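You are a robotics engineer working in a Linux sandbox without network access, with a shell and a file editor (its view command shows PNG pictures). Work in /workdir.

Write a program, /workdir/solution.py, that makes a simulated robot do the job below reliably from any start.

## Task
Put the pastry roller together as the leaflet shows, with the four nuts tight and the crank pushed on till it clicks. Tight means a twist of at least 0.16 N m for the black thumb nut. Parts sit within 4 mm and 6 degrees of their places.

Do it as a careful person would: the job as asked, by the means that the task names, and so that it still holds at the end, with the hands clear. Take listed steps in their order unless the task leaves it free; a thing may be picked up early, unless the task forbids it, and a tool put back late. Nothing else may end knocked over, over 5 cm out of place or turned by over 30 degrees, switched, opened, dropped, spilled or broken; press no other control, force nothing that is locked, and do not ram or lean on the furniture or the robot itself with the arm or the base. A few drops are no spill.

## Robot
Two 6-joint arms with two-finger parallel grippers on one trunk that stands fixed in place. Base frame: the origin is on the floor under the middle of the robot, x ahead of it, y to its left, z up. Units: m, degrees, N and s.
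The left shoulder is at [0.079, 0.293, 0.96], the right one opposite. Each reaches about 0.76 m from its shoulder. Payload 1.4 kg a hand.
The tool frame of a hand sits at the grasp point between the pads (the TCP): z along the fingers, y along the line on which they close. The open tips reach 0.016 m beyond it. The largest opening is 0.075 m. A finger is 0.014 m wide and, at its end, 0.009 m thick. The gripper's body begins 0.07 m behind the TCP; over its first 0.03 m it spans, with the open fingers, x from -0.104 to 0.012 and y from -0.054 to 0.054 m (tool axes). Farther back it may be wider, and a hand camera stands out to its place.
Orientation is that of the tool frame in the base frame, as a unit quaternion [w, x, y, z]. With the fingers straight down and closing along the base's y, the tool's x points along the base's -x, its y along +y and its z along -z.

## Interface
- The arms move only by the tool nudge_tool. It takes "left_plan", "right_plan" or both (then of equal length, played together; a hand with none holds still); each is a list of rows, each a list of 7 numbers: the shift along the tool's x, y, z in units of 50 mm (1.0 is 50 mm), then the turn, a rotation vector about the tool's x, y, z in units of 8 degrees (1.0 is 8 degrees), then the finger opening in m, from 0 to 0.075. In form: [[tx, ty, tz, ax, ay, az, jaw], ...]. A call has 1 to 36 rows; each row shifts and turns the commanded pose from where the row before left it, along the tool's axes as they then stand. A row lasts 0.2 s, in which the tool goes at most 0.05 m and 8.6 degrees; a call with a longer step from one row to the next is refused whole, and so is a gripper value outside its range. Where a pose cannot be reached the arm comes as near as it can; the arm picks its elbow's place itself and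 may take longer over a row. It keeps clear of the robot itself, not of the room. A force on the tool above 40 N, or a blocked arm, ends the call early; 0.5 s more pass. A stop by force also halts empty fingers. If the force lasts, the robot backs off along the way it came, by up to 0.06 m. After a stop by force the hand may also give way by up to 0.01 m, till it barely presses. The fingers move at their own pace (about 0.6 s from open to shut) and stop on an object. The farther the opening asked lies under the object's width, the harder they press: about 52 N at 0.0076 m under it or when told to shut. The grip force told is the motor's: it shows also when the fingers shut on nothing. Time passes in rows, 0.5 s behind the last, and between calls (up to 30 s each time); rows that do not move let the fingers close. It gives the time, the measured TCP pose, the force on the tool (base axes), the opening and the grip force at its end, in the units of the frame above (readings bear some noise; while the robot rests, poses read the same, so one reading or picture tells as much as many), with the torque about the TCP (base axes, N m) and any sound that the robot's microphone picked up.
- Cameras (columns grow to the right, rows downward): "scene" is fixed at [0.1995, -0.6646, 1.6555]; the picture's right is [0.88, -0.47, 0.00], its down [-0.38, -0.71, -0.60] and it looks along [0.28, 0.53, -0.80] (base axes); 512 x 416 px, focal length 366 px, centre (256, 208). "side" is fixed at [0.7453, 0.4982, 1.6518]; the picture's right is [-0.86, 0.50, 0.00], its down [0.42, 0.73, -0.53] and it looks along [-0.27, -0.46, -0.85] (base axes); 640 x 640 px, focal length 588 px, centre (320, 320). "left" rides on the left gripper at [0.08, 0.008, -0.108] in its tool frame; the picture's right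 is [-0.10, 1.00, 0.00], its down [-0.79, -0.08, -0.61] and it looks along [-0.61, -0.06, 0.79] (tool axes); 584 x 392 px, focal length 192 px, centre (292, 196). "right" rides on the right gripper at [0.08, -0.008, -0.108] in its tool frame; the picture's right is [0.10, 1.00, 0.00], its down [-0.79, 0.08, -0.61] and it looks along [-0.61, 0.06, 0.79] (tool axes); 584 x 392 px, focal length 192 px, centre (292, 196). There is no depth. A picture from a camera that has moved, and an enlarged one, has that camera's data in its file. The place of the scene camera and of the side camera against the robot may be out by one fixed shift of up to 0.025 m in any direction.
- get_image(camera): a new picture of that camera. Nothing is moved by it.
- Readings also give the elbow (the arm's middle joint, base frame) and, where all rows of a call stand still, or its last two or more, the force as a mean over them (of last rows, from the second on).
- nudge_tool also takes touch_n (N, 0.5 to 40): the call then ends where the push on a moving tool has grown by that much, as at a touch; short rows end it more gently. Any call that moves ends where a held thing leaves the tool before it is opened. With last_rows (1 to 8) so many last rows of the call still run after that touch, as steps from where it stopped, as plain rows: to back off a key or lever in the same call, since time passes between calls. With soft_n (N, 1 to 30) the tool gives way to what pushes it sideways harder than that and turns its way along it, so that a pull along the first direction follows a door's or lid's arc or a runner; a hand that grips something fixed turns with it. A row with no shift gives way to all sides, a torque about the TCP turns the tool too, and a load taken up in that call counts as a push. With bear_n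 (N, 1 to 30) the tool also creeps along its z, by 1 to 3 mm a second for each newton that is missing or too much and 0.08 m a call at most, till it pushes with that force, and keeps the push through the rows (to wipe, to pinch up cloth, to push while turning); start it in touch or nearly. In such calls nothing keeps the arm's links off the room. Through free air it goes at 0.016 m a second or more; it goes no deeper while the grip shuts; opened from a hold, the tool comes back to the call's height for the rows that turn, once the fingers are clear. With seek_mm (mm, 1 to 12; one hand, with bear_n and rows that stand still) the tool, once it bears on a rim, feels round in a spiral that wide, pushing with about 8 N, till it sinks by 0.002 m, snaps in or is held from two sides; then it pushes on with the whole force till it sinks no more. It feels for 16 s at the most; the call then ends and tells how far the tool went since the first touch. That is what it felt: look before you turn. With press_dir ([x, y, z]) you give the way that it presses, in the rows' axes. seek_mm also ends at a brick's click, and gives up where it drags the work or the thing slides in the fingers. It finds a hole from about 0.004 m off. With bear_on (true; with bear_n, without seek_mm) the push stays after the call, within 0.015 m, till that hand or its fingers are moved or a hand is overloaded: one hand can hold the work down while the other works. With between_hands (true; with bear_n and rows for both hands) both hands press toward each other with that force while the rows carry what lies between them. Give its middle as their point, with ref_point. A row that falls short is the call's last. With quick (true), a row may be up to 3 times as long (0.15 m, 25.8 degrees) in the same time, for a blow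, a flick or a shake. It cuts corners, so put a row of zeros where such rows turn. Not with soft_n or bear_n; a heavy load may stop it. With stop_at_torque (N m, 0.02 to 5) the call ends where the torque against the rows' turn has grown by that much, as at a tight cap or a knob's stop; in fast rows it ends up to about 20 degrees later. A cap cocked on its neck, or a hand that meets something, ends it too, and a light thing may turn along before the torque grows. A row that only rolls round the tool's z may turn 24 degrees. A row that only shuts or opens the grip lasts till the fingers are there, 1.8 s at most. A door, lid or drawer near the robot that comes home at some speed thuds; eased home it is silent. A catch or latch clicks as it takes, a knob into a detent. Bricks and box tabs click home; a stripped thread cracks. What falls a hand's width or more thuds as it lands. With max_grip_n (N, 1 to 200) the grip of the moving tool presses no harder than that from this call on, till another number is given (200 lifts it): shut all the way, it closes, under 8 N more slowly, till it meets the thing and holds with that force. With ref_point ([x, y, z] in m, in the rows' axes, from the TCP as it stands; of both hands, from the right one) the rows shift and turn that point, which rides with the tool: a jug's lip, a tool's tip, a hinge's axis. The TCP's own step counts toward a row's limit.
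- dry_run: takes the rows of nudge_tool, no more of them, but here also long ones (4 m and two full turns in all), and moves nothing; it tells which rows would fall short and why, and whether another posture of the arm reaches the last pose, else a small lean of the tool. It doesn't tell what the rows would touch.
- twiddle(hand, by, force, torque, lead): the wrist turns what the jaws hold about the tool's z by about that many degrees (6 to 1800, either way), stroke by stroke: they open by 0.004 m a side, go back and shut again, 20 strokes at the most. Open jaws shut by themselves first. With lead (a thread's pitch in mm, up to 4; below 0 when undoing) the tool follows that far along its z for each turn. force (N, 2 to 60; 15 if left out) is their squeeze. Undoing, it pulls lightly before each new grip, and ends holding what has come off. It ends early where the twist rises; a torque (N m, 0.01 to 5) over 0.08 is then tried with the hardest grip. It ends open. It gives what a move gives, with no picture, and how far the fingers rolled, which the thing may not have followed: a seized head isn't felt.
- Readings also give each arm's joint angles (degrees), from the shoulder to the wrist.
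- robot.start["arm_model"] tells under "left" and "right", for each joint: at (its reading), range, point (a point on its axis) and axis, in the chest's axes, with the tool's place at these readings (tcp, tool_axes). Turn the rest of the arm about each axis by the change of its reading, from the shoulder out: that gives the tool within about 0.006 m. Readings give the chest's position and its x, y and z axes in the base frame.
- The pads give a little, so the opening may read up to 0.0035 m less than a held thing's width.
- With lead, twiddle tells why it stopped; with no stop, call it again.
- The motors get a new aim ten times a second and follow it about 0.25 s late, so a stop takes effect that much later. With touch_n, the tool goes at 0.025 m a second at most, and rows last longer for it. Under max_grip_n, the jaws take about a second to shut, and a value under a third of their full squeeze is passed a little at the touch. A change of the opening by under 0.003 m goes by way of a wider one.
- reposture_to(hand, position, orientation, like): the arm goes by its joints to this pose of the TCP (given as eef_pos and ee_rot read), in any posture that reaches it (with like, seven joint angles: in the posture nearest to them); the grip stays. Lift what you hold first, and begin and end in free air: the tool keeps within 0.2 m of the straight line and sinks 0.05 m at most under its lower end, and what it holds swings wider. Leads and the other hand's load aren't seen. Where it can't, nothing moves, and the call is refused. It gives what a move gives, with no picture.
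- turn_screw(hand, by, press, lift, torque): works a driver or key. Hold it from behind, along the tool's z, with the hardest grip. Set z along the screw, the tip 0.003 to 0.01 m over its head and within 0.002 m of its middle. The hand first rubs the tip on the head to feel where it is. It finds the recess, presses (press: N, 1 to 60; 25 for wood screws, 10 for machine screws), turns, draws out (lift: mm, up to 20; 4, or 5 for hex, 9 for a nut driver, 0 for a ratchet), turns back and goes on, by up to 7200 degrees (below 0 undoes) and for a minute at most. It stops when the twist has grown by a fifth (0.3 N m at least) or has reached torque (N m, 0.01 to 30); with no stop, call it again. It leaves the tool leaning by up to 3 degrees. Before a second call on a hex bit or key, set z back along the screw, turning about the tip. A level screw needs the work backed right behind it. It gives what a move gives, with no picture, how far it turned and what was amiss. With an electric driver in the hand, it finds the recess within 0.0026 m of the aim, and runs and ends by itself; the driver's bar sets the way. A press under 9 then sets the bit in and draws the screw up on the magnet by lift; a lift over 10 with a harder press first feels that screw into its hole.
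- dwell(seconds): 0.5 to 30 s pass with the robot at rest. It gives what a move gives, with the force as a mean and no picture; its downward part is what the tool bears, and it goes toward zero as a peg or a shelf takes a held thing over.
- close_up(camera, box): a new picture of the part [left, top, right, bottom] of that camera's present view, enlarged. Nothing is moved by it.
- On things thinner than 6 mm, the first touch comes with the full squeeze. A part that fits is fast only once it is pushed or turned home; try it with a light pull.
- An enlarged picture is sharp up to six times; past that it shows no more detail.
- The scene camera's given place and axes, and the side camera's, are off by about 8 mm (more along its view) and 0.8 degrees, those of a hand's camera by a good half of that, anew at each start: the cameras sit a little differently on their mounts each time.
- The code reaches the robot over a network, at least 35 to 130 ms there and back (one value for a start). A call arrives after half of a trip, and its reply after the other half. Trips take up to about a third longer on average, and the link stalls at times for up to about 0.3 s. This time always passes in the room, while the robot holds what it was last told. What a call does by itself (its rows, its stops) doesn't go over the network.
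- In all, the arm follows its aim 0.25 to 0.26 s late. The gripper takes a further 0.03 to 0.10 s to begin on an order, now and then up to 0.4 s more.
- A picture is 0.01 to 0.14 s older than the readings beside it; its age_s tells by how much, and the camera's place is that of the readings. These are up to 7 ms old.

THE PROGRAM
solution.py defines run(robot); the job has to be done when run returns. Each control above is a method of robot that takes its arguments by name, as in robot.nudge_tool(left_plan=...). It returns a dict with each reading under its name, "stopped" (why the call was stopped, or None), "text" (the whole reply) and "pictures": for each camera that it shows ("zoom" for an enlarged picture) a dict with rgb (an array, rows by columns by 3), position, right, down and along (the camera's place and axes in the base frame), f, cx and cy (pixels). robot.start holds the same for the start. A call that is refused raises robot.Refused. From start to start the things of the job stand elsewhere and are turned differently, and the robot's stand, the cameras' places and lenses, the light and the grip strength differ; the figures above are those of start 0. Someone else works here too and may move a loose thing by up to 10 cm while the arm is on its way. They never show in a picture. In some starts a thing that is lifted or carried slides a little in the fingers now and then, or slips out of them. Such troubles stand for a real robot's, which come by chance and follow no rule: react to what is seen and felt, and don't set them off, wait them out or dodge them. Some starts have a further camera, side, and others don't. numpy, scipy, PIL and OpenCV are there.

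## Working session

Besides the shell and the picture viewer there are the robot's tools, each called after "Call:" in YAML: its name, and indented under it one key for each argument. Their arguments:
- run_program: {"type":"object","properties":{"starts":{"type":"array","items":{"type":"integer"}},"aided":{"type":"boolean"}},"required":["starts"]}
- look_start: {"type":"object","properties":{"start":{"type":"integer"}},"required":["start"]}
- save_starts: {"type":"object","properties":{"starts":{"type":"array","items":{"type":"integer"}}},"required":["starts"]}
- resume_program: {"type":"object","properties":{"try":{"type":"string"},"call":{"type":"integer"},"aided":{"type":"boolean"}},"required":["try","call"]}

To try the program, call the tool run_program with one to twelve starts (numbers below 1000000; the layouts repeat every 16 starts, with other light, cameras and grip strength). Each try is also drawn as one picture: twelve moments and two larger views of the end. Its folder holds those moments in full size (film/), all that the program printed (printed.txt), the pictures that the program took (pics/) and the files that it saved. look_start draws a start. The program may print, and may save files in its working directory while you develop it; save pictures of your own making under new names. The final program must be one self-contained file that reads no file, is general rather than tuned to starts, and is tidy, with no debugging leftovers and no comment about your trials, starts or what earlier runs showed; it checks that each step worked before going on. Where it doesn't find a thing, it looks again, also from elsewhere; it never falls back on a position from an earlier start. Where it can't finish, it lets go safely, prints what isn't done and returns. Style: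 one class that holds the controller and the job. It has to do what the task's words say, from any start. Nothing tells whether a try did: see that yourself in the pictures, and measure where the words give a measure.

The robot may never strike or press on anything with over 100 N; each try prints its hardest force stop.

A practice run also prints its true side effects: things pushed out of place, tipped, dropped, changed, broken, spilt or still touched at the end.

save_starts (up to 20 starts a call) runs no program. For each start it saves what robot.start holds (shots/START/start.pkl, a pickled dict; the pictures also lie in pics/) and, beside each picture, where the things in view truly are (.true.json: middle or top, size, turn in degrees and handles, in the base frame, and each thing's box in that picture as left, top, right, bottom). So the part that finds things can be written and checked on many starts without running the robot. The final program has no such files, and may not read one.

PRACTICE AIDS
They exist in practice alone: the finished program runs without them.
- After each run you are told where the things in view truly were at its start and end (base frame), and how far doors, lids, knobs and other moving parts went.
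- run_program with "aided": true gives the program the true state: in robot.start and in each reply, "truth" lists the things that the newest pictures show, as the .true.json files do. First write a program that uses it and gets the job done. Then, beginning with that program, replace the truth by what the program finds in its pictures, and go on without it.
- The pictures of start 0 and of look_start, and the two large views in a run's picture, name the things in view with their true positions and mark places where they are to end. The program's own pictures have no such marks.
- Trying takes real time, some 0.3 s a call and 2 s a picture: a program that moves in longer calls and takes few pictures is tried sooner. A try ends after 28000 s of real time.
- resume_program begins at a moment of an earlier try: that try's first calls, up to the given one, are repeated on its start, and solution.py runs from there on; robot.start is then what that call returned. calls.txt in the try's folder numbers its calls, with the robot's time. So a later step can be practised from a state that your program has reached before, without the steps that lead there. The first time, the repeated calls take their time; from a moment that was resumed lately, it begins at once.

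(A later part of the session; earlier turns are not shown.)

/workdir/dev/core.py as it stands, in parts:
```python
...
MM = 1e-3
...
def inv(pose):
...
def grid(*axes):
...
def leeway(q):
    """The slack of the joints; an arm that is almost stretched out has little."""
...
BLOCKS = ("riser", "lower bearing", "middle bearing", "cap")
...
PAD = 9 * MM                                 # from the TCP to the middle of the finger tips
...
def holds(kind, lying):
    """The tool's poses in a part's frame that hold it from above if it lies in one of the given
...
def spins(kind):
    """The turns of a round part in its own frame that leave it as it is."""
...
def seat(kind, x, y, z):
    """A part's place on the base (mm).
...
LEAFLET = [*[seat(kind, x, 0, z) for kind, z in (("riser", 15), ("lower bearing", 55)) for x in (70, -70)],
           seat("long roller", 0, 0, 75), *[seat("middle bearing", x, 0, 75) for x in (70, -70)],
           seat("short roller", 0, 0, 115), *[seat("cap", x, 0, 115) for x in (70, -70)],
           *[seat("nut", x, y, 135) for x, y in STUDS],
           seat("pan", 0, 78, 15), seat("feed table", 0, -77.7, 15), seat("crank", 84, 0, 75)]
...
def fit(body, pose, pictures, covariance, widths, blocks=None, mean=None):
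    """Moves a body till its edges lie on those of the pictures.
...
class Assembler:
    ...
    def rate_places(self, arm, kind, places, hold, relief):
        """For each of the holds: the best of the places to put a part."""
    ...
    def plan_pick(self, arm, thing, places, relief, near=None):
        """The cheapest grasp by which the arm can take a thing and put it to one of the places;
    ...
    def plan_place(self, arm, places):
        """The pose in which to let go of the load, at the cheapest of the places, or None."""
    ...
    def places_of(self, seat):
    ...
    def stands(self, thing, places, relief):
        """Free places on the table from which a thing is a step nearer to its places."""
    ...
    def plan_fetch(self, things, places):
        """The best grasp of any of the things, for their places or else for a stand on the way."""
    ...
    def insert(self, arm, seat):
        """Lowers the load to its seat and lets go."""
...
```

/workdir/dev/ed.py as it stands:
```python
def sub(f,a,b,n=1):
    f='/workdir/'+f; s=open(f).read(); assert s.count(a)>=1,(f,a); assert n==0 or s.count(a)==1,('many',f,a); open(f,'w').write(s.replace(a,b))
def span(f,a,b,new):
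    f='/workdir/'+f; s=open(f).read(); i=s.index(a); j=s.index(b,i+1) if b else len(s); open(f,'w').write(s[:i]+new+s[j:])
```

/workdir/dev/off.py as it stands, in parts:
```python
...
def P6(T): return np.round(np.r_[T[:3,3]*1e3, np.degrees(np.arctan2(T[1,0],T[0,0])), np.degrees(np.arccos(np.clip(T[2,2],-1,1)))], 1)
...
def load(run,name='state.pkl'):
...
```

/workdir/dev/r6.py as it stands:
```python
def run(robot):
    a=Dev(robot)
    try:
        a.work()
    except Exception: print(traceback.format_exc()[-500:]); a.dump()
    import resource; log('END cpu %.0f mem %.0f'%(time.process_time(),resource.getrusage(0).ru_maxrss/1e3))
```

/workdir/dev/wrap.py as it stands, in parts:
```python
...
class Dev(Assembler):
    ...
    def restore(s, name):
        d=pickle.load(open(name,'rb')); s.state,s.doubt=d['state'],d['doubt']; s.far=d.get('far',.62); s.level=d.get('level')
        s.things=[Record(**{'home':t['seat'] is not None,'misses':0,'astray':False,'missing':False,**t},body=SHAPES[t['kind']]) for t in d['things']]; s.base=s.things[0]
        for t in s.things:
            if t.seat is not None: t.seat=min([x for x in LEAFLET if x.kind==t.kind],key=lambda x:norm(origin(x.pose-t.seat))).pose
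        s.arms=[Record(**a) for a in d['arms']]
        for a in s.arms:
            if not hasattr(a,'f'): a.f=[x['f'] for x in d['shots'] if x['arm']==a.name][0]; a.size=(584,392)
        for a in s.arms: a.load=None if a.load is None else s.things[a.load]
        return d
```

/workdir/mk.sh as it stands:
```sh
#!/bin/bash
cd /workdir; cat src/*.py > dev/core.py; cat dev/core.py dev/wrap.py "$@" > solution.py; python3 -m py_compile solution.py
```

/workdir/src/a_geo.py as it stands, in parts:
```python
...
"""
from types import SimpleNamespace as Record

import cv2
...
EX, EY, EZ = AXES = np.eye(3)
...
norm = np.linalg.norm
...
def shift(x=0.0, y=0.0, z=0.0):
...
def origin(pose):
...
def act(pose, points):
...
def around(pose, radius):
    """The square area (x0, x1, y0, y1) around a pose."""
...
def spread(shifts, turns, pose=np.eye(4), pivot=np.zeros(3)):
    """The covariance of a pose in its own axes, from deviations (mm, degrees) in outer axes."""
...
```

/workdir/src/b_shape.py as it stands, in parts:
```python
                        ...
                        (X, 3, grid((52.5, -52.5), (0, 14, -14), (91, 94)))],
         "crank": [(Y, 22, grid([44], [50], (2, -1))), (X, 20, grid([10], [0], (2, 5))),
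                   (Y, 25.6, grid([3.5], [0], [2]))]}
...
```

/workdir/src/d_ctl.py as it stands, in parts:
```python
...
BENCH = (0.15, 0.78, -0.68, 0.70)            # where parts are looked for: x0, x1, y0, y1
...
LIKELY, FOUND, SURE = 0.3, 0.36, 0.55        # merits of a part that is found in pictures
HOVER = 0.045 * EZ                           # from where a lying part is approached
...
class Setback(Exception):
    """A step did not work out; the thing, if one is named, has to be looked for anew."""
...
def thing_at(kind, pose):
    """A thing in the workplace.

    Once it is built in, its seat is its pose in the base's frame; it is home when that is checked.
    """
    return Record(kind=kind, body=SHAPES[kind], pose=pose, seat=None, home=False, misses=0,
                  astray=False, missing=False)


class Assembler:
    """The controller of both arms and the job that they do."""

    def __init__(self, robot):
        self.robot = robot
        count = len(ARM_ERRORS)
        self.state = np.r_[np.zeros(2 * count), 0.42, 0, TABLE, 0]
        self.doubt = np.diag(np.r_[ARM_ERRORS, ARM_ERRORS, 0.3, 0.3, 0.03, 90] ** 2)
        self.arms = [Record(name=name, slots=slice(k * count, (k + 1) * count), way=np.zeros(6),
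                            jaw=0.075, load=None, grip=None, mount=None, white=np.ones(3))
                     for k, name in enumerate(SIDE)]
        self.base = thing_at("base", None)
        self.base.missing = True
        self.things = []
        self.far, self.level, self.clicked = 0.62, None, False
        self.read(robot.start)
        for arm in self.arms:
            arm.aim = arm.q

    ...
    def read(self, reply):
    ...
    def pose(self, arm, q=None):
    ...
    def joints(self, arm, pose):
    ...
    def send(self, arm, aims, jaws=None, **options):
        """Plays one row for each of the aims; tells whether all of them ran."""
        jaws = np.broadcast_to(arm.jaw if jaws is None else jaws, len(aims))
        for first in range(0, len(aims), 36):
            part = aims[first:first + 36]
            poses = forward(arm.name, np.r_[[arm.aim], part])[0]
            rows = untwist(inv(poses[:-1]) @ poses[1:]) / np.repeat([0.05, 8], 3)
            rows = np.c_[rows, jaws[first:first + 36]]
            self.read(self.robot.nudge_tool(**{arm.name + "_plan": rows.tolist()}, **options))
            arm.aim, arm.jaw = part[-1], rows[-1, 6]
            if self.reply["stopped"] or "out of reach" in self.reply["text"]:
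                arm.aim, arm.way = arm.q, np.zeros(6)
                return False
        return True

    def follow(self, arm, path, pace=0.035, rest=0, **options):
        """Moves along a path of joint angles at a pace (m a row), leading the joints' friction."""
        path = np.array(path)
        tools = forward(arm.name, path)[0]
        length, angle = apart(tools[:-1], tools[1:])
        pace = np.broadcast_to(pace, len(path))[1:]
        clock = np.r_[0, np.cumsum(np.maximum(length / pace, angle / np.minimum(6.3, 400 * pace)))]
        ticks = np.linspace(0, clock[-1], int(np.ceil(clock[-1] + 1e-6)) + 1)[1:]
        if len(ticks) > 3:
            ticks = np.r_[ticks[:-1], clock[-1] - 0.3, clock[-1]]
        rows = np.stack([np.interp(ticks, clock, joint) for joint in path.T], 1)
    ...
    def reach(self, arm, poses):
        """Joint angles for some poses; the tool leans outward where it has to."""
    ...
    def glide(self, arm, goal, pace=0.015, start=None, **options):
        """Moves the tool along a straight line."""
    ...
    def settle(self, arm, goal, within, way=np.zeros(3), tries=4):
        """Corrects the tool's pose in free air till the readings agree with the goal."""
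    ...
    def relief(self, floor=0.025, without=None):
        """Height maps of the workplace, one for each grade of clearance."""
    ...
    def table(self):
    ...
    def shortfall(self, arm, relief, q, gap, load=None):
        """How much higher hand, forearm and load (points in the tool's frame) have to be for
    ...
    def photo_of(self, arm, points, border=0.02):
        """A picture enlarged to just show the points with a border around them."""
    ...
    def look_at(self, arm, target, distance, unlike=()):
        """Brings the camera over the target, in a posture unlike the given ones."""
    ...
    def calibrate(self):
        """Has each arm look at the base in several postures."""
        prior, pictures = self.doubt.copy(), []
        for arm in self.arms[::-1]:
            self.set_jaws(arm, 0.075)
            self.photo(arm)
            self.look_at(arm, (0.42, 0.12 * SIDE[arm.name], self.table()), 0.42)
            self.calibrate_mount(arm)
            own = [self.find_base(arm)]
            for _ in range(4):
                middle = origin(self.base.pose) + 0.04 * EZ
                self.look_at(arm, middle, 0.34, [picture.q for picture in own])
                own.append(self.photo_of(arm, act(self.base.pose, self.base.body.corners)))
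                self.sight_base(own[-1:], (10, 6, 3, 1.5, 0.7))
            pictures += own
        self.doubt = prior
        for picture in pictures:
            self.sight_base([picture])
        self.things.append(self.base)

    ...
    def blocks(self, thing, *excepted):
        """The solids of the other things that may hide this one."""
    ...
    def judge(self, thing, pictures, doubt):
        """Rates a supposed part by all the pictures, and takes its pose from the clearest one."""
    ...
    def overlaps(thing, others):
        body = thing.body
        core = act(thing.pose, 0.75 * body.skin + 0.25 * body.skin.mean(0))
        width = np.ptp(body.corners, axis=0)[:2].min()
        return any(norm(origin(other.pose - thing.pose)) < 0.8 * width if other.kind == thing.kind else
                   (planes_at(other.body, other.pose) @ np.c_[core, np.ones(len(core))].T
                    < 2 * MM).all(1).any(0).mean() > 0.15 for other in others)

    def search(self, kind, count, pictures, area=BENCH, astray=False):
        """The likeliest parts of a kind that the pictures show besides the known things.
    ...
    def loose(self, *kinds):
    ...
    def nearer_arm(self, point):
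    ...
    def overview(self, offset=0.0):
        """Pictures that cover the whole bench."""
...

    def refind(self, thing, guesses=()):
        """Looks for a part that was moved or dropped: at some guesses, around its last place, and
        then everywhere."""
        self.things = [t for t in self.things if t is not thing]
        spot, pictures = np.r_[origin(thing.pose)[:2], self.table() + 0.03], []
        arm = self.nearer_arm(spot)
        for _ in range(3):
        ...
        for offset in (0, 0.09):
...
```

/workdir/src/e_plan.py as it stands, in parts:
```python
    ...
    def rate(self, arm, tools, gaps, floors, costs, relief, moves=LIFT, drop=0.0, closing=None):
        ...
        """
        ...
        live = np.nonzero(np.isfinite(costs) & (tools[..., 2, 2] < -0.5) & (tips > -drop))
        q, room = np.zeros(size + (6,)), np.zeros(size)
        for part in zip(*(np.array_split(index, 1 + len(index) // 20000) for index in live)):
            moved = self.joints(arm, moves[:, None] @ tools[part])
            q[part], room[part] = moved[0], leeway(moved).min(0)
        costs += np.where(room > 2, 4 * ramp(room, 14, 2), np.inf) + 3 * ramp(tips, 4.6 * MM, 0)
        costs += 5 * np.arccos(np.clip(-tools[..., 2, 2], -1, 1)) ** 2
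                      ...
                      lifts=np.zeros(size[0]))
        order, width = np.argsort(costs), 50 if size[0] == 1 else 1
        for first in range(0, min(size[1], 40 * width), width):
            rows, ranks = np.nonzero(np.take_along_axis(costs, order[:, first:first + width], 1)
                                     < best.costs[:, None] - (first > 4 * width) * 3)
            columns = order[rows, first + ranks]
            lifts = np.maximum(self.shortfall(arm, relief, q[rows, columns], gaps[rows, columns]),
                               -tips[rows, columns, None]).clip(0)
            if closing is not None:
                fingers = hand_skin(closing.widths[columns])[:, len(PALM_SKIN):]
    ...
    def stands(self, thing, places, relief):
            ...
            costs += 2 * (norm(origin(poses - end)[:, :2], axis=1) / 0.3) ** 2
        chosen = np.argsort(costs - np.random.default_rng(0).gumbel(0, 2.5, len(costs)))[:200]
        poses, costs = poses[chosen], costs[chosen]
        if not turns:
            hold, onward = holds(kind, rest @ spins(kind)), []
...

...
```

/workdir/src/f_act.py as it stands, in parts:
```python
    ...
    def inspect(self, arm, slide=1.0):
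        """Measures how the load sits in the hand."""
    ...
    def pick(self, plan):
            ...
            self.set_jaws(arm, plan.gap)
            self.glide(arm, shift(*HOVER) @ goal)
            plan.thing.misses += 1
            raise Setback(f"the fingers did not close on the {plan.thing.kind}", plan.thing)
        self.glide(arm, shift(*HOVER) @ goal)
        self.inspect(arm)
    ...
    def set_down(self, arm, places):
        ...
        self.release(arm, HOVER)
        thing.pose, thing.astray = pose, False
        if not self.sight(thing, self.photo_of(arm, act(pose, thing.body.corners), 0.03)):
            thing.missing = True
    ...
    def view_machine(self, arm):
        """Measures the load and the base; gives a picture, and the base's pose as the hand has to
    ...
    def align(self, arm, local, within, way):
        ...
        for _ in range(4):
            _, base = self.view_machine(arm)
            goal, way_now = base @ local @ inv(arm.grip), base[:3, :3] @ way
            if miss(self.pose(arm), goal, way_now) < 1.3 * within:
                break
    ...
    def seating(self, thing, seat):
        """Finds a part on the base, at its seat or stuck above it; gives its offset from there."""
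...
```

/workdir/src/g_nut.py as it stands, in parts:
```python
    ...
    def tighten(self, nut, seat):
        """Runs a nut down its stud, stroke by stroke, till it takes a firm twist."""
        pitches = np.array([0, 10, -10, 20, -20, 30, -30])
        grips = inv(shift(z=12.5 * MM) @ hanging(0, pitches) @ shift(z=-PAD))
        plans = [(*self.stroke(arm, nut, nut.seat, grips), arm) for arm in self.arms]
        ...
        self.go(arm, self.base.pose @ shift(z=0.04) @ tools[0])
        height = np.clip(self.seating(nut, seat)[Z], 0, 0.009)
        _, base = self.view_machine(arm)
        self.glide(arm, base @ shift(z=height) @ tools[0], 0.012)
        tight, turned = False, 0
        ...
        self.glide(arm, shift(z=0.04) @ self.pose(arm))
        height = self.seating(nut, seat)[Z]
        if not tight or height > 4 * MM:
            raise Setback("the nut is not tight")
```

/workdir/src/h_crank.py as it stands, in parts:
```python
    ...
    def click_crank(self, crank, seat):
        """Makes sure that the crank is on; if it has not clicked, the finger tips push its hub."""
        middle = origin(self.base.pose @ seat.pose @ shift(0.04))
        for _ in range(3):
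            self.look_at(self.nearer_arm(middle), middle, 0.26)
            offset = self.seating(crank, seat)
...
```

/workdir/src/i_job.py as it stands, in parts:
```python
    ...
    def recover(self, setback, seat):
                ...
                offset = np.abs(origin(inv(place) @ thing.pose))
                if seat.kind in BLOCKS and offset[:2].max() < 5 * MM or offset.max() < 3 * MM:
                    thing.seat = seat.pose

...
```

Call:
resume_program:
  try: "038_start36"
  call: 733

```text
start 36: the program ran to its end; ended at 1242 s after 5 calls; force stops 1, the hardest at 40 N; side effects: none; picture: runs/041_start36/film.png
truly, at the start (base frame, m): pastry roller base middle [0.404, -0.11, 0.812], turned -92.0 degrees; riser block middle [0.497, 0.315, 0.764], turned -85.0 degrees; riser block middle [0.44, 0.125, 0.764], turned -90.0 degrees; lower bearing middle [0.378, 0.027, 0.75], turned 79.0 degrees; lower bearing middle [0.416, 0.245, 0.754], turned -94.0 degrees; middle bearing middle [0.552, 0.245, 0.764], turned -90.0 degrees; middle bearing middle [0.29, 0.424, 0.76], turned -157.0 degrees; bearing cap middle [0.668, 0.08, 0.75], turned 11.0 degrees; bearing cap middle [0.522, 0.179, 0.754], turned -10.0 degrees; long drive roller middle [0.336, -0.417, 0.767], turned 180.0 degrees; short top roller middle [0.411, -0.408, 0.767], turned 180.0 degrees; feed table middle [0.606, -0.049, 0.787], turned -77.0 degrees; flour pan middle [0.543, -0.367, 0.757], turned 43.0 degrees; black thumb nut middle [0.593, 0.393, 0.749], turned -167.0 degrees; black thumb nut middle [0.388, 0.204, 0.753], turned 6.0 degrees; black thumb nut middle [0.392, 0.301, 0.753], turned -128.0 degrees
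truly, at the end (base frame, m): pastry roller base middle [0.404, -0.11, 0.812], turned -92.0 degrees; riser block middle [0.407, -0.04, 0.776], turned -92.0 degrees; riser block middle [0.402, -0.18, 0.776], turned -91.0 degrees; lower bearing middle [0.403, -0.18, 0.806], turned 89.0 degrees; lower bearing middle [0.407, -0.04, 0.806], turned -92.0 degrees; middle bearing middle [0.403, -0.18, 0.836], turned -92.0 degrees; middle bearing middle [0.407, -0.04, 0.836], turned -92.0 degrees; bearing cap middle [0.407, -0.04, 0.866], turned 88.0 degrees; bearing cap middle [0.402, -0.18, 0.866], turned 88.0 degrees; long drive roller middle [0.405, -0.112, 0.816], turned 178.0 degrees; short top roller middle [0.406, -0.101, 0.856], turned 178.0 degrees; feed table middle [0.606, -0.049, 0.787], turned -77.0 degrees; flour pan middle [0.543, -0.367, 0.757], turned 43.0 degrees; black thumb nut middle [0.593, 0.393, 0.749], turned -167.0 degrees; black thumb nut middle [0.43, -0.181, 0.886], turned -143.0 degrees; black thumb nut middle [0.311, 0.036, 0.749], turned -123.0 degrees
start 1238.0 [14.2, 47.3, 0.0, 58.8, 86.6, 118.6, -107.5] [0.5102, -0.3061, 0.9307] [0.5, 0.2, 0.2] None []
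up 1238.8 [14.7, 47.4, 0.0, 57.5, 87.9, 118.6, -107.4] [0.5102, -0.3025, 0.9358] [-1.7, 0.0, -0.9] None [('right hand out of reach, approached as far as the arm can', 'row 1 (row 1: joint 4 at its end (1 is at the shoulder); short by 0.009 m and 0.0 degrees)')]
repo 1239.6 [14.6, 47.3, 0.0, 57.6, 87.7, 118.6, -107.4] [0.5104, -0.3029, 0.9358] [1.3, 0.9, 0.4] None []
t: 1239.6
left_eef_pos: [0.0311, 0.6507, 1.1199]
left_ee_rot: [0.176, -0.404, 0.884, 0.155]
left_contact_force: [0.5, -0.4, 0.4]
left_torque: [0.02, 0.02, -0.01]
left_finger_gap: 0.0372
left_grasp_force: 0.0
left_joint angles: [-96.1, 10.9, 0.0, 60.3, 84.9, 76.7, -44.1]
left_elbow: [0.0517, 0.3668, 1.2186]
right_eef_pos: [0.5104, -0.3029, 0.9358]
right_ee_rot: [0.251, 0.856, -0.443, 0.092]
right_c
up 1240.3 [14.7, 47.3, 0.0, 57.6, 87.9, 118.6, -107.4] [0.51, -0.3023, 0.9361] [3.3, 0.0, 0.5] None [('right hand out of reach, approached as far as the arm can', 'row 1 (row 1: joint 4 at its end (1 is at the shoulder); short by 0.008 m and 0.0 degrees)')]
up 1241.2 [14.9, 47.0, 0.0, 58.3, 87.5, 118.6, -107.4] [0.5093, -0.3012, 0.9358] [-1.0, -1.0, 0.3] None [('right hand out of reach, approached as far as the arm can', 'row 1 (row 1: joint 4 at its end (1 is at the shoulder); short by 0.008 m and 0.0 degrees)')]
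up 1242.1 [15.1, 46.8, 0.0, 58.2, 87.7, 118.5, -107.3] [0.5085, -0.2997, 0.9367] [3.5, 0.9, 0.8] None [('right hand out of reach, approached as far as the arm can', 'row 1 (row 1: joint 4 at its end (1 is at the shoulder); short by 0.007 m and 0.0 degrees)')]
```

```bash
cd /workdir && cat > /tmp/e3.py <<'EOF'
import sys,re; sys.path.insert(0,'/workdir/dev')
from ed import *
sub('src/a_geo.py','''from types import SimpleNamespace as Record
''','''from contextlib import suppress
from types import SimpleNamespace as Record
''')
sub('src/d_ctl.py','''            if self.reply["stopped"] or "out of reach" in self.reply["text"]:
                arm.aim, arm.way = arm.q, np.zeros(6)
                return False
        return True
''','''            if self.reply["stopped"] or "out of reach" in self.reply["text"]:
                if not self.reply["stopped"]:
                    self.relax(arm)
                arm.aim, arm.way = arm.q, np.zeros(6)
                return False
        return True

    def relax(self, arm):
        """Takes back an aim that the arm could not reach."""
        position, orientation, like = (self.reply[arm.name + key]
                                       for key in ("_eef_pos", "_ee_rot", "_joint angles"))
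        with suppress(self.robot.Refused):
            self.read(self.robot.reposture_to(hand=arm.name, position=position,
                                              orientation=orientation, like=like))
''')
sub('src/d_ctl.py','''        return any(norm(origin(other.pose - thing.pose)) < 0.8 * width if other.kind == thing.kind else
''','''        return any(norm(middle(other) - middle(thing)) < 0.8 * width if other.kind == thing.kind else
''')
sub('src/d_ctl.py','''class Assembler:''','''def middle(thing):
    return act(thing.pose, thing.body.skin).mean(0)


class Assembler:''')
sub('src/d_ctl.py','''                middle = origin(self.base.pose) + 0.04 * EZ
                self.look_at(arm, middle, 0.34, [picture.q for picture in own])
''','''                self.look_at(arm, origin(self.base.pose) + 0.04 * EZ, 0.34, [picture.q for picture in own])
''')
span('src/d_ctl.py','''    def refind(self''',None,'''    def find_near(self, kind, guesses):
        """Looks closely for a part at some guesses and around the first; gives the likeliest."""
        spot, pictures = np.r_[origin(guesses[0])[:2], self.table() + 0.03], []
        arm = self.nearer_arm(spot)
        for _ in range(3):
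            if self.look_at(arm, spot, 0.33, [picture.q for picture in pictures]):
                pictures.append(self.photo_of(arm, spot[None], 0.14))
        found = [self.judge(thing_at(kind, pose), pictures, (6, 5)) for pose in guesses]
        found = [t for t in found if not self.overlaps(t, self.things)]
        found += self.search(kind, 1, pictures, around(guesses[0], 0.2), astray=True)
        found = sorted((t for t in found if t.merit > FOUND), key=lambda t: -t.merit)[:1]
        for t in found:
            t.pose = fit(t.body, t.pose, pictures, spread(8, 6), (4, 2.5, 1.5), self.blocks(t)).pose
        return found

    def refind(self, thing, guesses=()):
        """Looks for a part that was moved or dropped: at some guesses, around its last place, and
        then everywhere."""
        self.things = [t for t in self.things if t is not thing]
        found = self.find_near(thing.kind, [thing.pose, *guesses])
        area = BENCH[0], self.far + 0.04, *BENCH[2:]
        for offset in (0, 0.09):
            if all(t.merit < FOUND + 0.1 for t in found):
                for glimpse in self.search(thing.kind, 3, self.overview(offset), area, astray=True):
                    if all(t.merit < SURE for t in found):
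                        found += self.find_near(thing.kind, [glimpse.pose])
        self.things.append(thing)
        if found:
            thing.pose = max(found, key=lambda t: t.merit).pose
            thing.missing, thing.astray = False, True
''')
sub('src/h_crank.py','''        middle = origin(self.base.pose @ seat.pose @ shift(0.04))
        for _ in range(3):
            self.look_at(self.nearer_arm(middle), middle, 0.26)''','''        spot = origin(self.base.pose @ seat.pose @ shift(0.04))
        for _ in range(3):
            self.look_at(self.nearer_arm(spot), spot, 0.26)''')
EOF
python3 /tmp/e3.py; grep -n "middle" src/[c-i]*.py | grep -v '"middle' 
```

```text
src/c_vis.py:226:        middle = places[members].mean(0)
src/c_vis.py:229:                points, tangents = outline(sketch, shift(*middle) @ pose, picture)
src/c_vis.py:230:                dabs, hues = painted(body, shift(*middle) @ pose, picture)
src/c_vis.py:232:            du, dv = (project(picture, middle + ahead) - project(picture, middle + marks)).T
src/d_ctl.py:44:def middle(thing):
src/d_ctl.py:295:        middle = np.clip((pixels.min(0) + pixels.max(0)) / 2, half, size - half)
src/d_ctl.py:296:        return self.photo(arm, np.r_[middle - half, middle + half] if half[0] < 0.48 * size[0] else None)
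src/d_ctl.py:445:        return any(norm(middle(other) - middle(thing)) < 0.8 * width if other.kind == thing.kind else
src/d_ctl.py:481:        around_middle = np.stack(grid(*[np.arange(-50, 51) * step] * 2, [0]), 1)
src/d_ctl.py:483:            beyond = (np.abs(act(turn(Z, -yaw), around_middle)) - TRAY * MM)[:, :2].max(1)
src/f_act.py:11:        pose, middle, blocks = thing.pose, thing.body.skin.mean(0), self.blocks(thing)
src/f_act.py:13:            found = locate(thing.body, pose, picture, spread(5, 5, pose, middle), blocks)
src/f_act.py:17:                np.array([5, 5, 2]), np.array([1.5, 1.5, 3]), pose, middle), blocks)
src/h_crank.py:15:        middle of its play."""
```

```bash
cd /workdir && cat > /tmp/e4.py <<'EOF'
import sys,re; sys.path.insert(0,'/workdir/dev')
from ed import *
sub('src/d_ctl.py','def middle(thing):','def centre_of(thing):')
sub('src/d_ctl.py','norm(middle(other) - middle(thing))','norm(centre_of(other) - centre_of(thing))')
sub('src/g_nut.py','''        pitches = np.array([0, 10, -10, 20, -20, 30, -30])
''','''        height = np.clip(self.seating(nut, seat)[Z], 0, 0.009)
        pitches = np.array([0, 10, -10, 20, -20, 30, -30])
''')
sub('src/g_nut.py','''        height = np.clip(self.seating(nut, seat)[Z], 0, 0.009)
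        _, base = self.view_machine(arm)
''','''        _, base = self.view_machine(arm)
        self.settle(arm, base @ shift(z=0.028) @ tools[0], 3 * MM, EZ, tries=2)
''')
sub('src/g_nut.py','''        height = self.seating(nut, seat)[Z]
        if not tight or height > 4 * MM:
''','''        down = self.seating(nut, seat)[Z] < 4 * MM
        if turned >= 11 * 360 and not down:
            nut.misses += 1
            raise Setback("the nut does not run down its stud", nut)
        if not (tight and down):
''')
sub('src/f_act.py','''        self.glide(arm, shift(*HOVER) @ goal)
        self.inspect(arm)
''','''        self.glide(arm, shift(*HOVER) @ goal)
        self.inspect(arm)
        plan.thing.misses = 0
''')
sub('src/i_job.py','''                if seat.kind in BLOCKS and offset[:2].max() < 5 * MM or offset.max() < 3 * MM:
''','''                on_studs = seat.kind in (*BLOCKS, "nut") and offset[:2].max() < 5 * MM
                if (on_studs or offset.max() < 3 * MM) and not thing.misses:
''')
EOF
python3 /tmp/e4.py; ./mk.sh dev/r6.py; dev/L 038_start47 780 1100 "settle|base right|base left|sight " | head -60; cat > /tmp/c1.py <<'EOF'
import sys; sys.path.insert(0,'/workdir/dev')
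from off import *
for run in ('038_start47','038_start32'):
    s=load(run,'s16.pkl'); st=LEAFLET[16]; places=s.places_of(st); c=s.loose('crank')[0]
    print(run,'base',P6(s.base.pose),'crank',P6(c.pose))
    rel=s.relief(floor=-1)
    hold=holds('crank',c.pose@spins('crank'))
    for arm in s.arms:
        b=s.rate_places(arm,'crank',places,hold,rel)
        ok=np.flatnonzero(np.isfinite(b.costs))
        print(arm.name,len(hold.costs),'feasible holds',len(ok))
        for k in ok[np.argsort(b.costs[ok])][:12]:
            T=places.poses[b.columns[k]]@hold.poses[k]
            print('   w %.0f'%(hold.widths[k]*1e3),'pt',origin(hold.poses[k]@shift(z=PAD))*1e3,'zdir',hold.poses[k][:3,2],'cost %.1f'%b.costs[k],'spin',b.columns[k]*7.5,'tool z',T[:3,2],'x',T[:3,0],'q',s.joints(arm,T).round())
EOF
export OMP_NUM_THREADS=1; python3 /tmp/c1.py
```

```text
[780 1543] inspect nut pic 780 merit 0.77 score 0.78 share 1.00 gap 26.5 moved [0.1 0. -0.3 0.1 0.6 0. ] 
[783 1544] inspect nut pic 783 merit 0.76 score 0.76 share 1.00 gap 26.5 moved [0.2 -0. -0.3 0. 0.2 0. ] 
[785 1546] glide True off [0.3 -0.4 7.1 0.2 0.2 0.1] F [0.6, 1.1, 6.1]
[787 1555] glide True off [-1.7 1.4 -8.3 0.1 0.2 -0.5] F [-3.8, 2.1, -7.4]
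[788 1556] release nut [-69.7 -28.7 143.2 93.3 0.8]
[794 1568] SEATED nut [1.2 -1.2 5.2 0.5 0.1 0. ] merits [0.54 0.64]
[798 1572] shut 26.2
[799 1579] stroke 70 (70, False) T [-0.04, -0.46, 0.05] F [-2.7, -0.1, -2.7] gap 26.2
[802 1589] shut 26.6
[803 1597] stroke 70 (70, False) T [-0.01, 0.04, 0.06] F [3.5, -0.5, 1.3] gap 26.6
[806 1607] shut 26.5
[807 1614] stroke 70 (70, False) T [-0.1, 0.25, 0.03] F [3.6, 0.5, 1.8] gap 26.5
[811 1625] shut 26.6
[812 1632] stroke 70 (70, False) T [-0.06, -0.16, 0.04] F [1.2, -1.4, 0.7] gap 26.6
[816 1643] shut 26.1
[817 1650] stroke 70 (70, False) T [0.06, -0.27, 0.02] F [1.1, 0.5, -0.3] gap 25.9
[820 1661] shut 25.9
[821 1668] stroke 70 (70, False) T [-0.16, 0.3, 0.05] F [3.9, -0.3, 1.4] gap 25.9
[824 1678] shut 26.2
[825 1685] stroke 70 (70, False) T [0.0, 0.05, 0.04] F [5.0, -0.4, -0.2] gap 25.9
[828 1696] shut 26.1
[829 1703] stroke 70 (70, False) T [-0.07, 0.38, 0.0] F [3.5, 0.3, 0.9] gap 25.8
[832 1713] shut 26.3
[833 1721] stroke 70 (70, False) T [0.0, 0.23, 0.06] F [3.2, -0.2, 0.0] gap 26.2
[837 1732] shut 26.5
[838 1735] STOPPED nudge_tool stopped in row 15 (right hand): the torque grew by the amount asked; the commanded pose is now the measured one
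[841 1739] stroke 70 (32, True) T [0.03, 0.06, 0.65] F [-0.5, -1.6, 0.3] gap 26.5
[844 1741] SEATED nut [0.7 -0.3 0.6 0.3 -0.2 0. ] merits [0.67 0.63]
[844 1741] DUMP 14
[844 1741] STEP 14 pan
[847 1748] PICK pan right cost 11.2 skew 15 gap 28 tool [620.3 -256.6 761.7 132.6 149.3] grip [4.5 25.5 23.8]
[851 1752] shut 1.8
[852 1754] glide True off [-7.6 -1.7 -12.7 1.8 1.4 -0.7] F [-1.4, -1.1, -1.2]
[853 1754] inspect pan pic 853 merit 0.65 score 0.65 share 0.75 gap 1.8 moved [-0.9 -0.1 -0.3 0. 1.2 0.1] 
[855 1759] inspect pan pic 855 merit 0.69 score 0.69 share 0.84 gap 1.8 moved [0.3 -0.5 0.7 -1.9 0.8 -1. ] 
[858 1760] inspect pan pic 858 merit 0.71 score 0.71 share 0.85 gap 1.8 moved [0. 0.1 0.4 -0.4 0.3 -0.1] 
[860 1762] ENTER True aim [0.1 78. 15. 0. 0. ] at [0.6 77.2 17.3 -0.1 0.2] F [1.77 0.35 3.1 ]
[861 1763] release pan [0.6 76. 17.9 0.2 0.3]
[864 1765] SEATED pan [0.8 0.3 1.9 -1.7 0.8 1.9] merits [0.58 0.56 0.49 0.2 0.22 0.25 0.21 0.16]
[864 1765] DUMP 15
[864 1765] STEP 15 feed table
[867 1771] PICK feed table right cost 3.5 skew 0 gap 74 tool [537.4 -448.4 827.1 127.6 157.1] grip [3.4 -0. 85.3]
[868 1772] glide True off [-2.6 1.2 -5.7 0.3 0.6 -0.4] F [1.9, 0.1, 0.0]
[869 1774] glide True off [1.3 -3.1 5.2 -0.1 -0.5 0.3] F [-0.4, 0.1, 0.9]
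[871 1776] glide True off [-0.1 1.6 -5.1 0.1 0.4 -0. ] F [-0.1, -0.1, -0.8]
[871 1776] SETBACK the fingers did not close on the feed table
[877 1784] search feed table 3 [546.4 -445.9 741.5 128. 5.1] 0.62
[877 1784] REFIND feed table [539.5 -451.8 741.9 127.5 0.5] -> [540.9 -449.4 742.4 128. 0.2] 
[877 1784] STEP 15 feed table
[880 1792] PICK feed table right cost 3.3 skew 0 gap 74 tool [537.7 -448.2 827.4 127.6 157.2] grip [3.4 -0. 85.3]
[883 1796] shut 53.0
[884 1798] glide True off [-3.7 -0. -11.4 0.9 1.4 -0.1] F [-2.0, -0.1, -1.6]
[885 1798] inspect feed table pic 885 merit 0.72 score 0.72 share 0.95 gap 53.0 moved [-0.1 0.1 -0.6 0.4 -0.2 -0.1] 
[887 1804] inspect feed table pic 887 merit 0.78 score 0.79 share 0.95 gap 53.0 moved [0.1 0. -0. -0.1 0.2 -0.3] 
[891 1806] inspect feed table pic 891 merit 0.76 score 0.78 share 0.96 gap 53.0 moved [-0. 0. 0. 0. 0. -0.] 
[893 1807] ENTER True aim [0.1 -77.7 15. -0. 0. ] at [-1.7 -78. 17.5 0.1 0.4] F [0.03 -0.39 -1.3 ]
[894 1808] release feed table [-1.3 -79.1 18.9 0.2 0.4]
[897 1810] SEATED feed table [-0.2 0.1 -0.8 -0.2 -0.2 0.4] merits [0.61 0.6 0.37 0.34 0.3 0.24 0.28 0.3 ]
[897 1810] DUMP 16
[897 1810] STEP 16 crank
038_start47 base [ 394.2 -237.9  740.9  175.     0. ] crank [ 498.9 -555.3  754.8  -90.5    2.3]
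left 150 feasible holds 7
   w 22 pt [44. 50. -1.] zdir [ 0.13  0.   -0.99] cost 7.8 spin 30.0 tool z [-0.17 -0.48 -0.86] x [ 0.98 -0.15 -0.11] q [-68.  56.  58.  41.  21. 115.]
   w 22 pt [44. 50.  2.] zdir [ 0.13  0.   -0.99] cost 8.4 spin 37.5 tool z [-0.18 -0.59 -0.79] x [ 0.98 -0.17 -0.1 ] q [-66.  49.  73.  26.  25. 114.]
   w 22 pt [44. 50.  2.] zdir [-0.38  0.   -0.92] cost 11.5 spin 22.5 tool z [ 0.35 -0.39 -0.85] x [-0.93 -0.07 -0.35] q [-69.  60.  49.  41.  -9. -66.]
   w 22 pt [44. 50.  2.] zdir [-0.5   0.   -0.87] cost 12.1 spin 37.5 tool z [ 0.45 -0.57 -0.69] x [-0.89 -0.23 -0.4 ] q [-69.  45.  83.   6. -11. -69.]
   w 22 pt [44. 50. -1.] zdir [-0.5   0.   -0.87] cost 12.1 spin 37.5 tool z [ 0.45 -0.57 -0.69] x [-0.89 -0.23 -0.4 ] q [-69.  46.  83.   6. -11. -69.]
   w 22 pt [44. 50. -1.] zdir [ 0.  0. -1.] cost 15.2 spin 60.0 tool z [-0.08 -0.86 -0.5 ] x [ 1.   -0.09 -0.  ] q [-66.  41. 106. -24.  26. 106.]
   w 22 pt [44. 50.  2.] zdir [ 0.  0. -1.] cost 15.3 spin 60.0 tool z [-0.08 -0.86 -0.5 ] x [ 1.   -0.09 -0.  ] q [-66.  41. 107. -24.  26. 106.]
right 150 feasible holds 3
   w 22 pt [44. 50.  2.] zdir [-0.38  0.   -0.92] cost 10.3 spin 22.5 tool z [ 0.35 -0.39 -0.85] x [-0.93 -0.07 -0.35] q [ 29.  -7. 146.  30.  30.  25.]
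   w 22 pt [44. 50.  2.] zdir [-0.5   0.   -0.87] cost 12.1 spin 37.5 tool z [ 0.45 -0.57 -0.69] x [-0.89 -0.23 -0.4 ] q [ 42.   2. 143.  37.  46.  36.]
   w 22 pt [44. 50. -1.] zdir [-0.5   0.   -0.87] cost 12.1 spin 37.5 tool z [ 0.45 -0.57 -0.69] x [-0.89 -0.23 -0.4 ] q [ 41.   2. 143.  36.  46.  35.]
038_start32 base [ 415.7 -152.7  740.1  172.7    0. ] crank [ 557.2 -500.1  758.3  -80.5    2.5]
left 150 feasible holds 10
   w 22 pt [44. 50.  2.] zdir [-0.5   0.   -0.87] cost 5.2 spin 7.5 tool z [ 0.48 -0.18 -0.86] x [-0.87  0.05 -0.5 ] q [-69.  50.  69.  39. -22. -57.]
   w 22 pt [44. 50. -1.] zdir [-0.5   0.   -0.87] cost 5.5 spin 15.0 tool z [ 0.47 -0.29 -0.84] x [-0.88 -0.02 -0.48] q [-68.  43.  81.  26. -18. -58.]
   w 22 pt [44. 50. -1.] zdir [-0.38  0.   -0.92] cost 9.9 spin 15.0 tool z [ 0.35 -0.29 -0.89] x [-0.93  0.02 -0.37] q [-65.  46.  74.  33. -10. -56.]
   w 22 pt [44. 50.  2.] zdir [-0.38  0.   -0.92] cost 9.9 spin 15.0 tool z [ 0.35 -0.29 -0.89] x [-0.93  0.02 -0.37] q [-65.  46.  74.  34. -10. -56.]
   w 22 pt [44. 50. -1.] zdir [-0.26  0.   -0.97] cost 10.2 spin 37.5 tool z [ 0.18 -0.62 -0.77] x [0.98 0.03 0.21] q [-68.  31. 111.  -4.   5. 115.]
   w 22 pt [44. 50. -1.] zdir [-0.13  0.   -0.99] cost 10.3 spin 52.5 tool z [ 0.03 -0.8  -0.6 ] x [ 1.   -0.02  0.08] q [-62.  29. 122. -24.  21. 114.]
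   w 22 pt [44. 50.  2.] zdir [-0.13  0.   -0.99] cost 10.4 spin 52.5 tool z [ 0.03 -0.8  -0.6 ] x [ 1.   -0.02  0.08] q [-62.  28. 123. -23.  22. 114.]
   w 22 pt [44. 50.  2.] zdir [-0.26  0.   -0.97] cost 10.6 spin 45.0 tool z [ 0.17 -0.71 -0.68] x [0.98 0.06 0.18] q [-66.  29. 119. -16.   8. 113.]
   w 22 pt [44. 50. -1.] zdir [ 0.  0. -1.] cost 11.8 spin 60.0 tool z [-0.11 -0.86 -0.5 ] x [ 0.99 -0.13 -0.  ] q [-57.  30. 125. -31.  35. 115.]
   w 22 pt [44. 50.  2.] zdir [ 0.  0. -1.] cost 11.9 spin 60.0 tool z [-0.11 -0.86 -0.5 ] x [ 0.99 -0.13 -0.  ] q [-57.  30. 125. -31.  35. 115.]
right 150 feasible holds 6
   w 22 pt [44. 50.  2.] zdir [-0.5   0.   -0.87] cost 5.5 spin 15.0 tool z [ 0.47 -0.29 -0.84] x [-0.88 -0.02 -0.48] q [ 43.   4. 138.  28.  31.  38.]
   w 22 pt [44. 50. -1.] zdir [-0.5   0.   -0.87] cost 5.9 spin 22.5 tool z [ 0.45 -0.39 -0.8 ] x [-0.88 -0.08 -0.46] q [ 46.  10. 132.  36.  36.  41.]
   w 22 pt [44. 50. -1.] zdir [-0.38  0.   -0.92] cost 9.9 spin 15.0 tool z [ 0.35 -0.29 -0.89] x [-0.93  0.02 -0.37] q [ 39.   8. 133.  33.  25.  37.]
   w 22 pt [44. 50.  2.] zdir [-0.38  0.   -0.92] cost 9.9 spin 15.0 tool z [ 0.35 -0.29 -0.89] x [-0.93  0.02 -0.37] q [ 39.   7. 132.  34.  25.  37.]
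   w 22 pt [44. 50. -1.] zdir [-0.13  0.   -0.99] cost 11.7 spin 52.5 tool z [ 0.03 -0.8  -0.6 ] x [ 1.   -0.02  0.08] q [  57.   39.  104.   84.   26. -113.]
   w 22 pt [44. 50.  2.] zdir [-0.13  0.   -0.99] cost 11.9 spin 52.5 tool z [ 0.03 -0.8  -0.6 ] x [ 1.   -0.02  0.08] q [  57.   39.  103.   85.   26. -112.]
```

```bash
cd /workdir && dev/L 038_start47 897 1300 "settle|base right|base left|sight |glide|inspect" | head -30; cat > /tmp/c2.py <<'EOF'
import sys; sys.path.insert(0,'/workdir/dev')
from off import *
for run in ('038_start47','038_start32'):
    s=load(run,'s16.pkl'); st=LEAFLET[16]; places=s.places_of(st); c=s.loose('crank')[0]
    for it in range(3):
        rel=s.relief(floor=-1)
        print(run,'crank',P6(c.pose),'direct',[round(float(s.plan_pick(a,c,places,rel).cost),1) for a in s.arms])
        S=s.stands(c,places,rel); print('  stands',S.costs[:5],[P6(p) for p in S.poses[:3]])
        p=s.plan_fetch([c],places); print('  plan',p.arm.name,'%.1f'%p.cost,'w',p.width,'direct' if p.places is places else 'stand')
        a=p.arm; a.load,a.grip,a.width=p.thing,p.grip,p.width
        G=s.plan_place(a,places)
        if G is not None: print('  OK',G[:3,2],(G@inv(a.grip))[:3,2]); break
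        G=s.plan_place(a,s.stands(c,places,s.relief(floor=-1))); a.load=None; c.pose=G
EOF
python3 /tmp/c2.py
```

```text
[897 1810] SEATED feed table [-0.2 0.1 -0.8 -0.2 -0.2 0.4] merits [0.61 0.6 0.37 0.34 0.3 0.24 0.28 0.3 ]
[897 1810] DUMP 16
[897 1810] STEP 16 crank
[900 1819] PICK crank right cost 17.2 skew 0 gap 40 tool [490.5 -564.9 771.5 179.7 160.1] grip [10. -3.4 13.3]
[903 1823] shut 19.1
[907 1830] release crank [-127.8 200.2 16.5 49.9 2.2]
[913 1838] PICK crank right cost 16.8 skew 0 gap 40 tool [496. -457.2 772.3 134.9 175.6] grip [10. -1.2 13.9]
[916 1842] shut 19.4
[920 1847] release crank [-129. 202.1 22.8 49.7 1.5]
[926 1854] PICK crank right cost 16.7 skew 0 gap 40 tool [500.5 -456.2 773.1 134.1 176.6] grip [10. -1.2 13.9]
[930 1859] shut 19.1
[934 1864] release crank [-130. 202.3 21.6 49.9 1.5]
[940 1871] PICK crank right cost 16.8 skew 0 gap 40 tool [499.6 -456.9 772.5 136. 176.2] grip [10. -1.2 13.9]
[944 1876] shut 19.1
[948 1881] release crank [-132.7 203.4 23.8 50. 1.4]
[951 1884] SETBACK the crank cannot be brought to its place
[951 1884] STEP 16 crank
[954 1888] PICK crank right cost 16.9 skew 0 gap 40 tool [501.2 -459.9 772.6 135.1 175.9] grip [10. -1.2 13.9]
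[958 1893] shut 19.0
[962 1898] release crank [-130.8 202.4 22.8 49.9 1.3]
[968 1904] PICK crank right cost 16.8 skew 0 gap 40 tool [500.1 -459.3 772.7 134.4 176. ] grip [10. -1.2 13.9]
[971 1909] shut 19.5
[975 1914] release crank [-130.9 201.5 21.5 49.7 1.3]
[981 1920] PICK crank right cost 16.9 skew 0 gap 40 tool [500.5 -459.1 773.1 134.9 176.4] grip [10. -1.2 13.9]
[984 1925] shut 19.2
[988 1930] release crank [-130. 200. 20.8 49.9 1.5]
[994 1936] PICK crank right cost 16.7 skew 0 gap 40 tool [499.2 -455.6 772.9 134.7 176.1] grip [10. -1.2 13.9]
[997 1940] shut 19.4
[1001 1945] release crank [-131.7 203.2 22.5 49.8 1.7]
[1004 1947] SETBACK the crank cannot be brought to its place
038_start47 crank [ 498.9 -555.3  754.8  -90.5    2.3] direct [inf, inf]
  stands [13.31 13.48 13.65 13.81 13.93] [array([ 520. , -435. ,  757.9,  180. ,    2. ]), array([ 535. , -435. ,  757.9,  165. ,    2. ]), array([ 490. , -435. ,  757.9, -135. ,    2. ])]
  plan right 16.5 w 0.02 stand
038_start47 crank [ 505.  -450.   757.9 -135.     2. ] direct [inf, 13.5]
  stands [14.21 14.41 15.1  15.45 15.55] [array([ 445. , -525. ,  757.9,  120. ,    2. ]), array([ 415. , -540. ,  757.9,  105. ,    2. ]), array([ 400. , -495. ,  757.9,  165. ,    2. ])]
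  plan right 13.5 w 0.022 direct
  OK [0.03 0.38 0.92] [ 0.35 -0.39 -0.85]
038_start32 crank [ 557.2 -500.1  758.3  -80.5    2.5] direct [inf, inf]
  stands [ 9.99 10.27 10.39 10.41 10.52] [array([ 490. , -465. ,  757.1,  150. ,    2. ]), array([ 520. , -420. ,  757.1, -165. ,    2. ]), array([ 550. , -405. ,  757.1,  180. ,    2. ])]
  plan right 14.5 w 0.02 stand
038_start32 crank [ 550.  -390.   757.5 -135.     2. ] direct [inf, 14.2]
  stands [10.07 10.61 11.84 11.98 12.32] [array([ 490. , -465. ,  757.1,  150. ,    2. ]), array([ 475. , -465. ,  757.1,  150. ,    2. ]), array([ 505. , -405. ,  757.1, -150. ,    2. ])]
  plan right 14.2 w 0.022 direct
  OK [0.03 0.26 0.97] [ 0.35 -0.29 -0.89]
```

```bash
cd /workdir && cat > /tmp/e5.py <<'EOF'
import sys,re; sys.path.insert(0,'/workdir/dev')
from ed import *
sub('src/b_shape.py','(Y, 22, grid([44], [50], (2, -1)))','(Y, 22, grid((37, 44, 51), [50], (2, -1)))')
sub('src/d_ctl.py','''home=False, misses=0,
                  astray=False, missing=False)''','''home=False, misses=0,
                  regrasps=0, astray=False, missing=False)''')
sub('src/d_ctl.py','''        self.things = []
''','''        self.things, self.dice = [], np.random.default_rng(0)
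''')
sub('src/e_plan.py','np.random.default_rng(0).gumbel','self.dice.gumbel')
sub('src/e_plan.py','''        poses, costs = poses[chosen], costs[chosen]
''','''        poses, costs = poses[chosen], costs[chosen] + 6 * thing.regrasps
''')
sub('src/f_act.py','''        thing.pose, thing.astray = pose, False
''','''        thing.pose, thing.astray, thing.regrasps = pose, False, thing.regrasps + 1
''')
sub('src/e_plan.py','''        q, room = np.zeros(size + (6,)), np.zeros(size)
''','''        room = np.zeros(size)
''')
sub('src/e_plan.py','''            moved = self.joints(arm, moves[:, None] @ tools[part])
            q[part], room[part] = moved[0], leeway(moved).min(0)
''','''            room[part] = leeway(self.joints(arm, moves[:, None] @ tools[part])).min(0)
''')
sub('src/e_plan.py','''            lifts = np.maximum(self.shortfall(arm, relief, q[rows, columns], gaps[rows, columns]),
                               -tips[rows, columns, None]).clip(0)
''','''            q = self.joints(arm, level[:, None] @ tools[rows, columns])
            lifts = np.maximum(self.shortfall(arm, relief, q, gaps[rows, columns]).max(0),
                               -tips[rows, columns, None]).clip(0)
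''')
sub('src/e_plan.py','''        order, width = np.argsort(costs), 50 if size[0] == 1 else 1
''','''        order, width = np.argsort(costs), 50 if size[0] == 1 else 1
        level = moves[:2][moves[:2, 2, 3] < MM]
''')
for f in ('dev/off.py','dev/wrap.py'): sub(f,"'misses':0,","'misses':0,'regrasps':0,")
EOF
python3 /tmp/e5.py; ./mk.sh dev/r6.py; export OMP_NUM_THREADS=1; time python3 /tmp/c2.py; python3 /tmp/c1.py | grep -v "^   w" 
```

```text
038_start47 crank [ 498.9 -555.3  754.8  -90.5    2.3] direct [inf, inf]
  stands [17.04 17.21 17.38 17.48 17.5 ] [array([ 535. , -435. ,  757.9,  165. ,    2. ]), array([ 490. , -435. ,  757.9, -135. ,    2. ]), array([ 550. , -465. ,  757.9,  150. ,    2. ])]
  plan right 20.1 w 0.02 stand
038_start47 crank [ 490.  -480.   757.9 -135.     2. ] direct [inf, 17.1]
  stands [17.01 17.58 17.82 18.01 19.17] [array([ 430. , -525. ,  757.9,  120. ,    2. ]), array([ 415. , -525. ,  757.9,  120. ,    2. ]), array([ 415. , -540. ,  757.9,  105. ,    2. ])]
  plan right 17.1 w 0.022 direct
  OK [0.07 0.79 0.61] [ 0.32 -0.76 -0.56]
038_start32 crank [ 557.2 -500.1  758.3  -80.5    2.5] direct [inf, inf]
  stands [9.   9.2  9.27 9.39 9.42] [array([ 490. , -465. ,  757.1,  150. ,    2. ]), array([ 595. , -390. ,  757.1,  165. ,    2. ]), array([ 520. , -420. ,  757.1, -165. ,    2. ])]
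  plan right 13.7 w 0.02 stand
038_start32 crank [ 550.  -405.   757.1 -150.     2. ] direct [inf, 8.4]
  stands [ 9.58 11.07 11.15 11.16 11.23] [array([ 475. , -465. ,  757.1,  165. ,    2. ]), array([ 550. , -210. ,  753.1, -120. ,    2. ]), array([ 580. , -165. ,  753.1, -135. ,    2. ])]
  plan right 8.4 w 0.022 direct
  OK [0.03 0.26 0.97] [ 0.35 -0.29 -0.89]
038_start47 base [ 394.2 -237.9  740.9  175.     0. ] crank [ 498.9 -555.3  754.8  -90.5    2.3]
left 270 feasible holds 2
right 270 feasible holds 2
038_start32 base [ 415.7 -152.7  740.1  172.7    0. ] crank [ 557.2 -500.1  758.3  -80.5    2.5]
left 270 feasible holds 11
right 270 feasible holds 11
real	0m25.181s
user	0m23.034s
sys	0m2.107s
```

```bash
cd /workdir && ls runs/038_start47/film | head -20; python3 - <<'EOF'
import cv2,glob,json
im=cv2.imread('start0/pics/000_side.png'); print(im.shape)
sc=cv2.imread('start0/pics/000_scene.png')
sc=cv2.resize(sc,(788,640))
cv2.imwrite('v/a.png',cv2.hconcat([im,sc]))
EOF
```

```text
00_0s.png
01_50s.png
02_134s.png
03_219s.png
04_342s.png
05_526s.png
06_723s.png
07_946s.png
08_1172s.png
09_1458s.png
10_1804s.png
11_2217s.png
(640, 640, 3)
```

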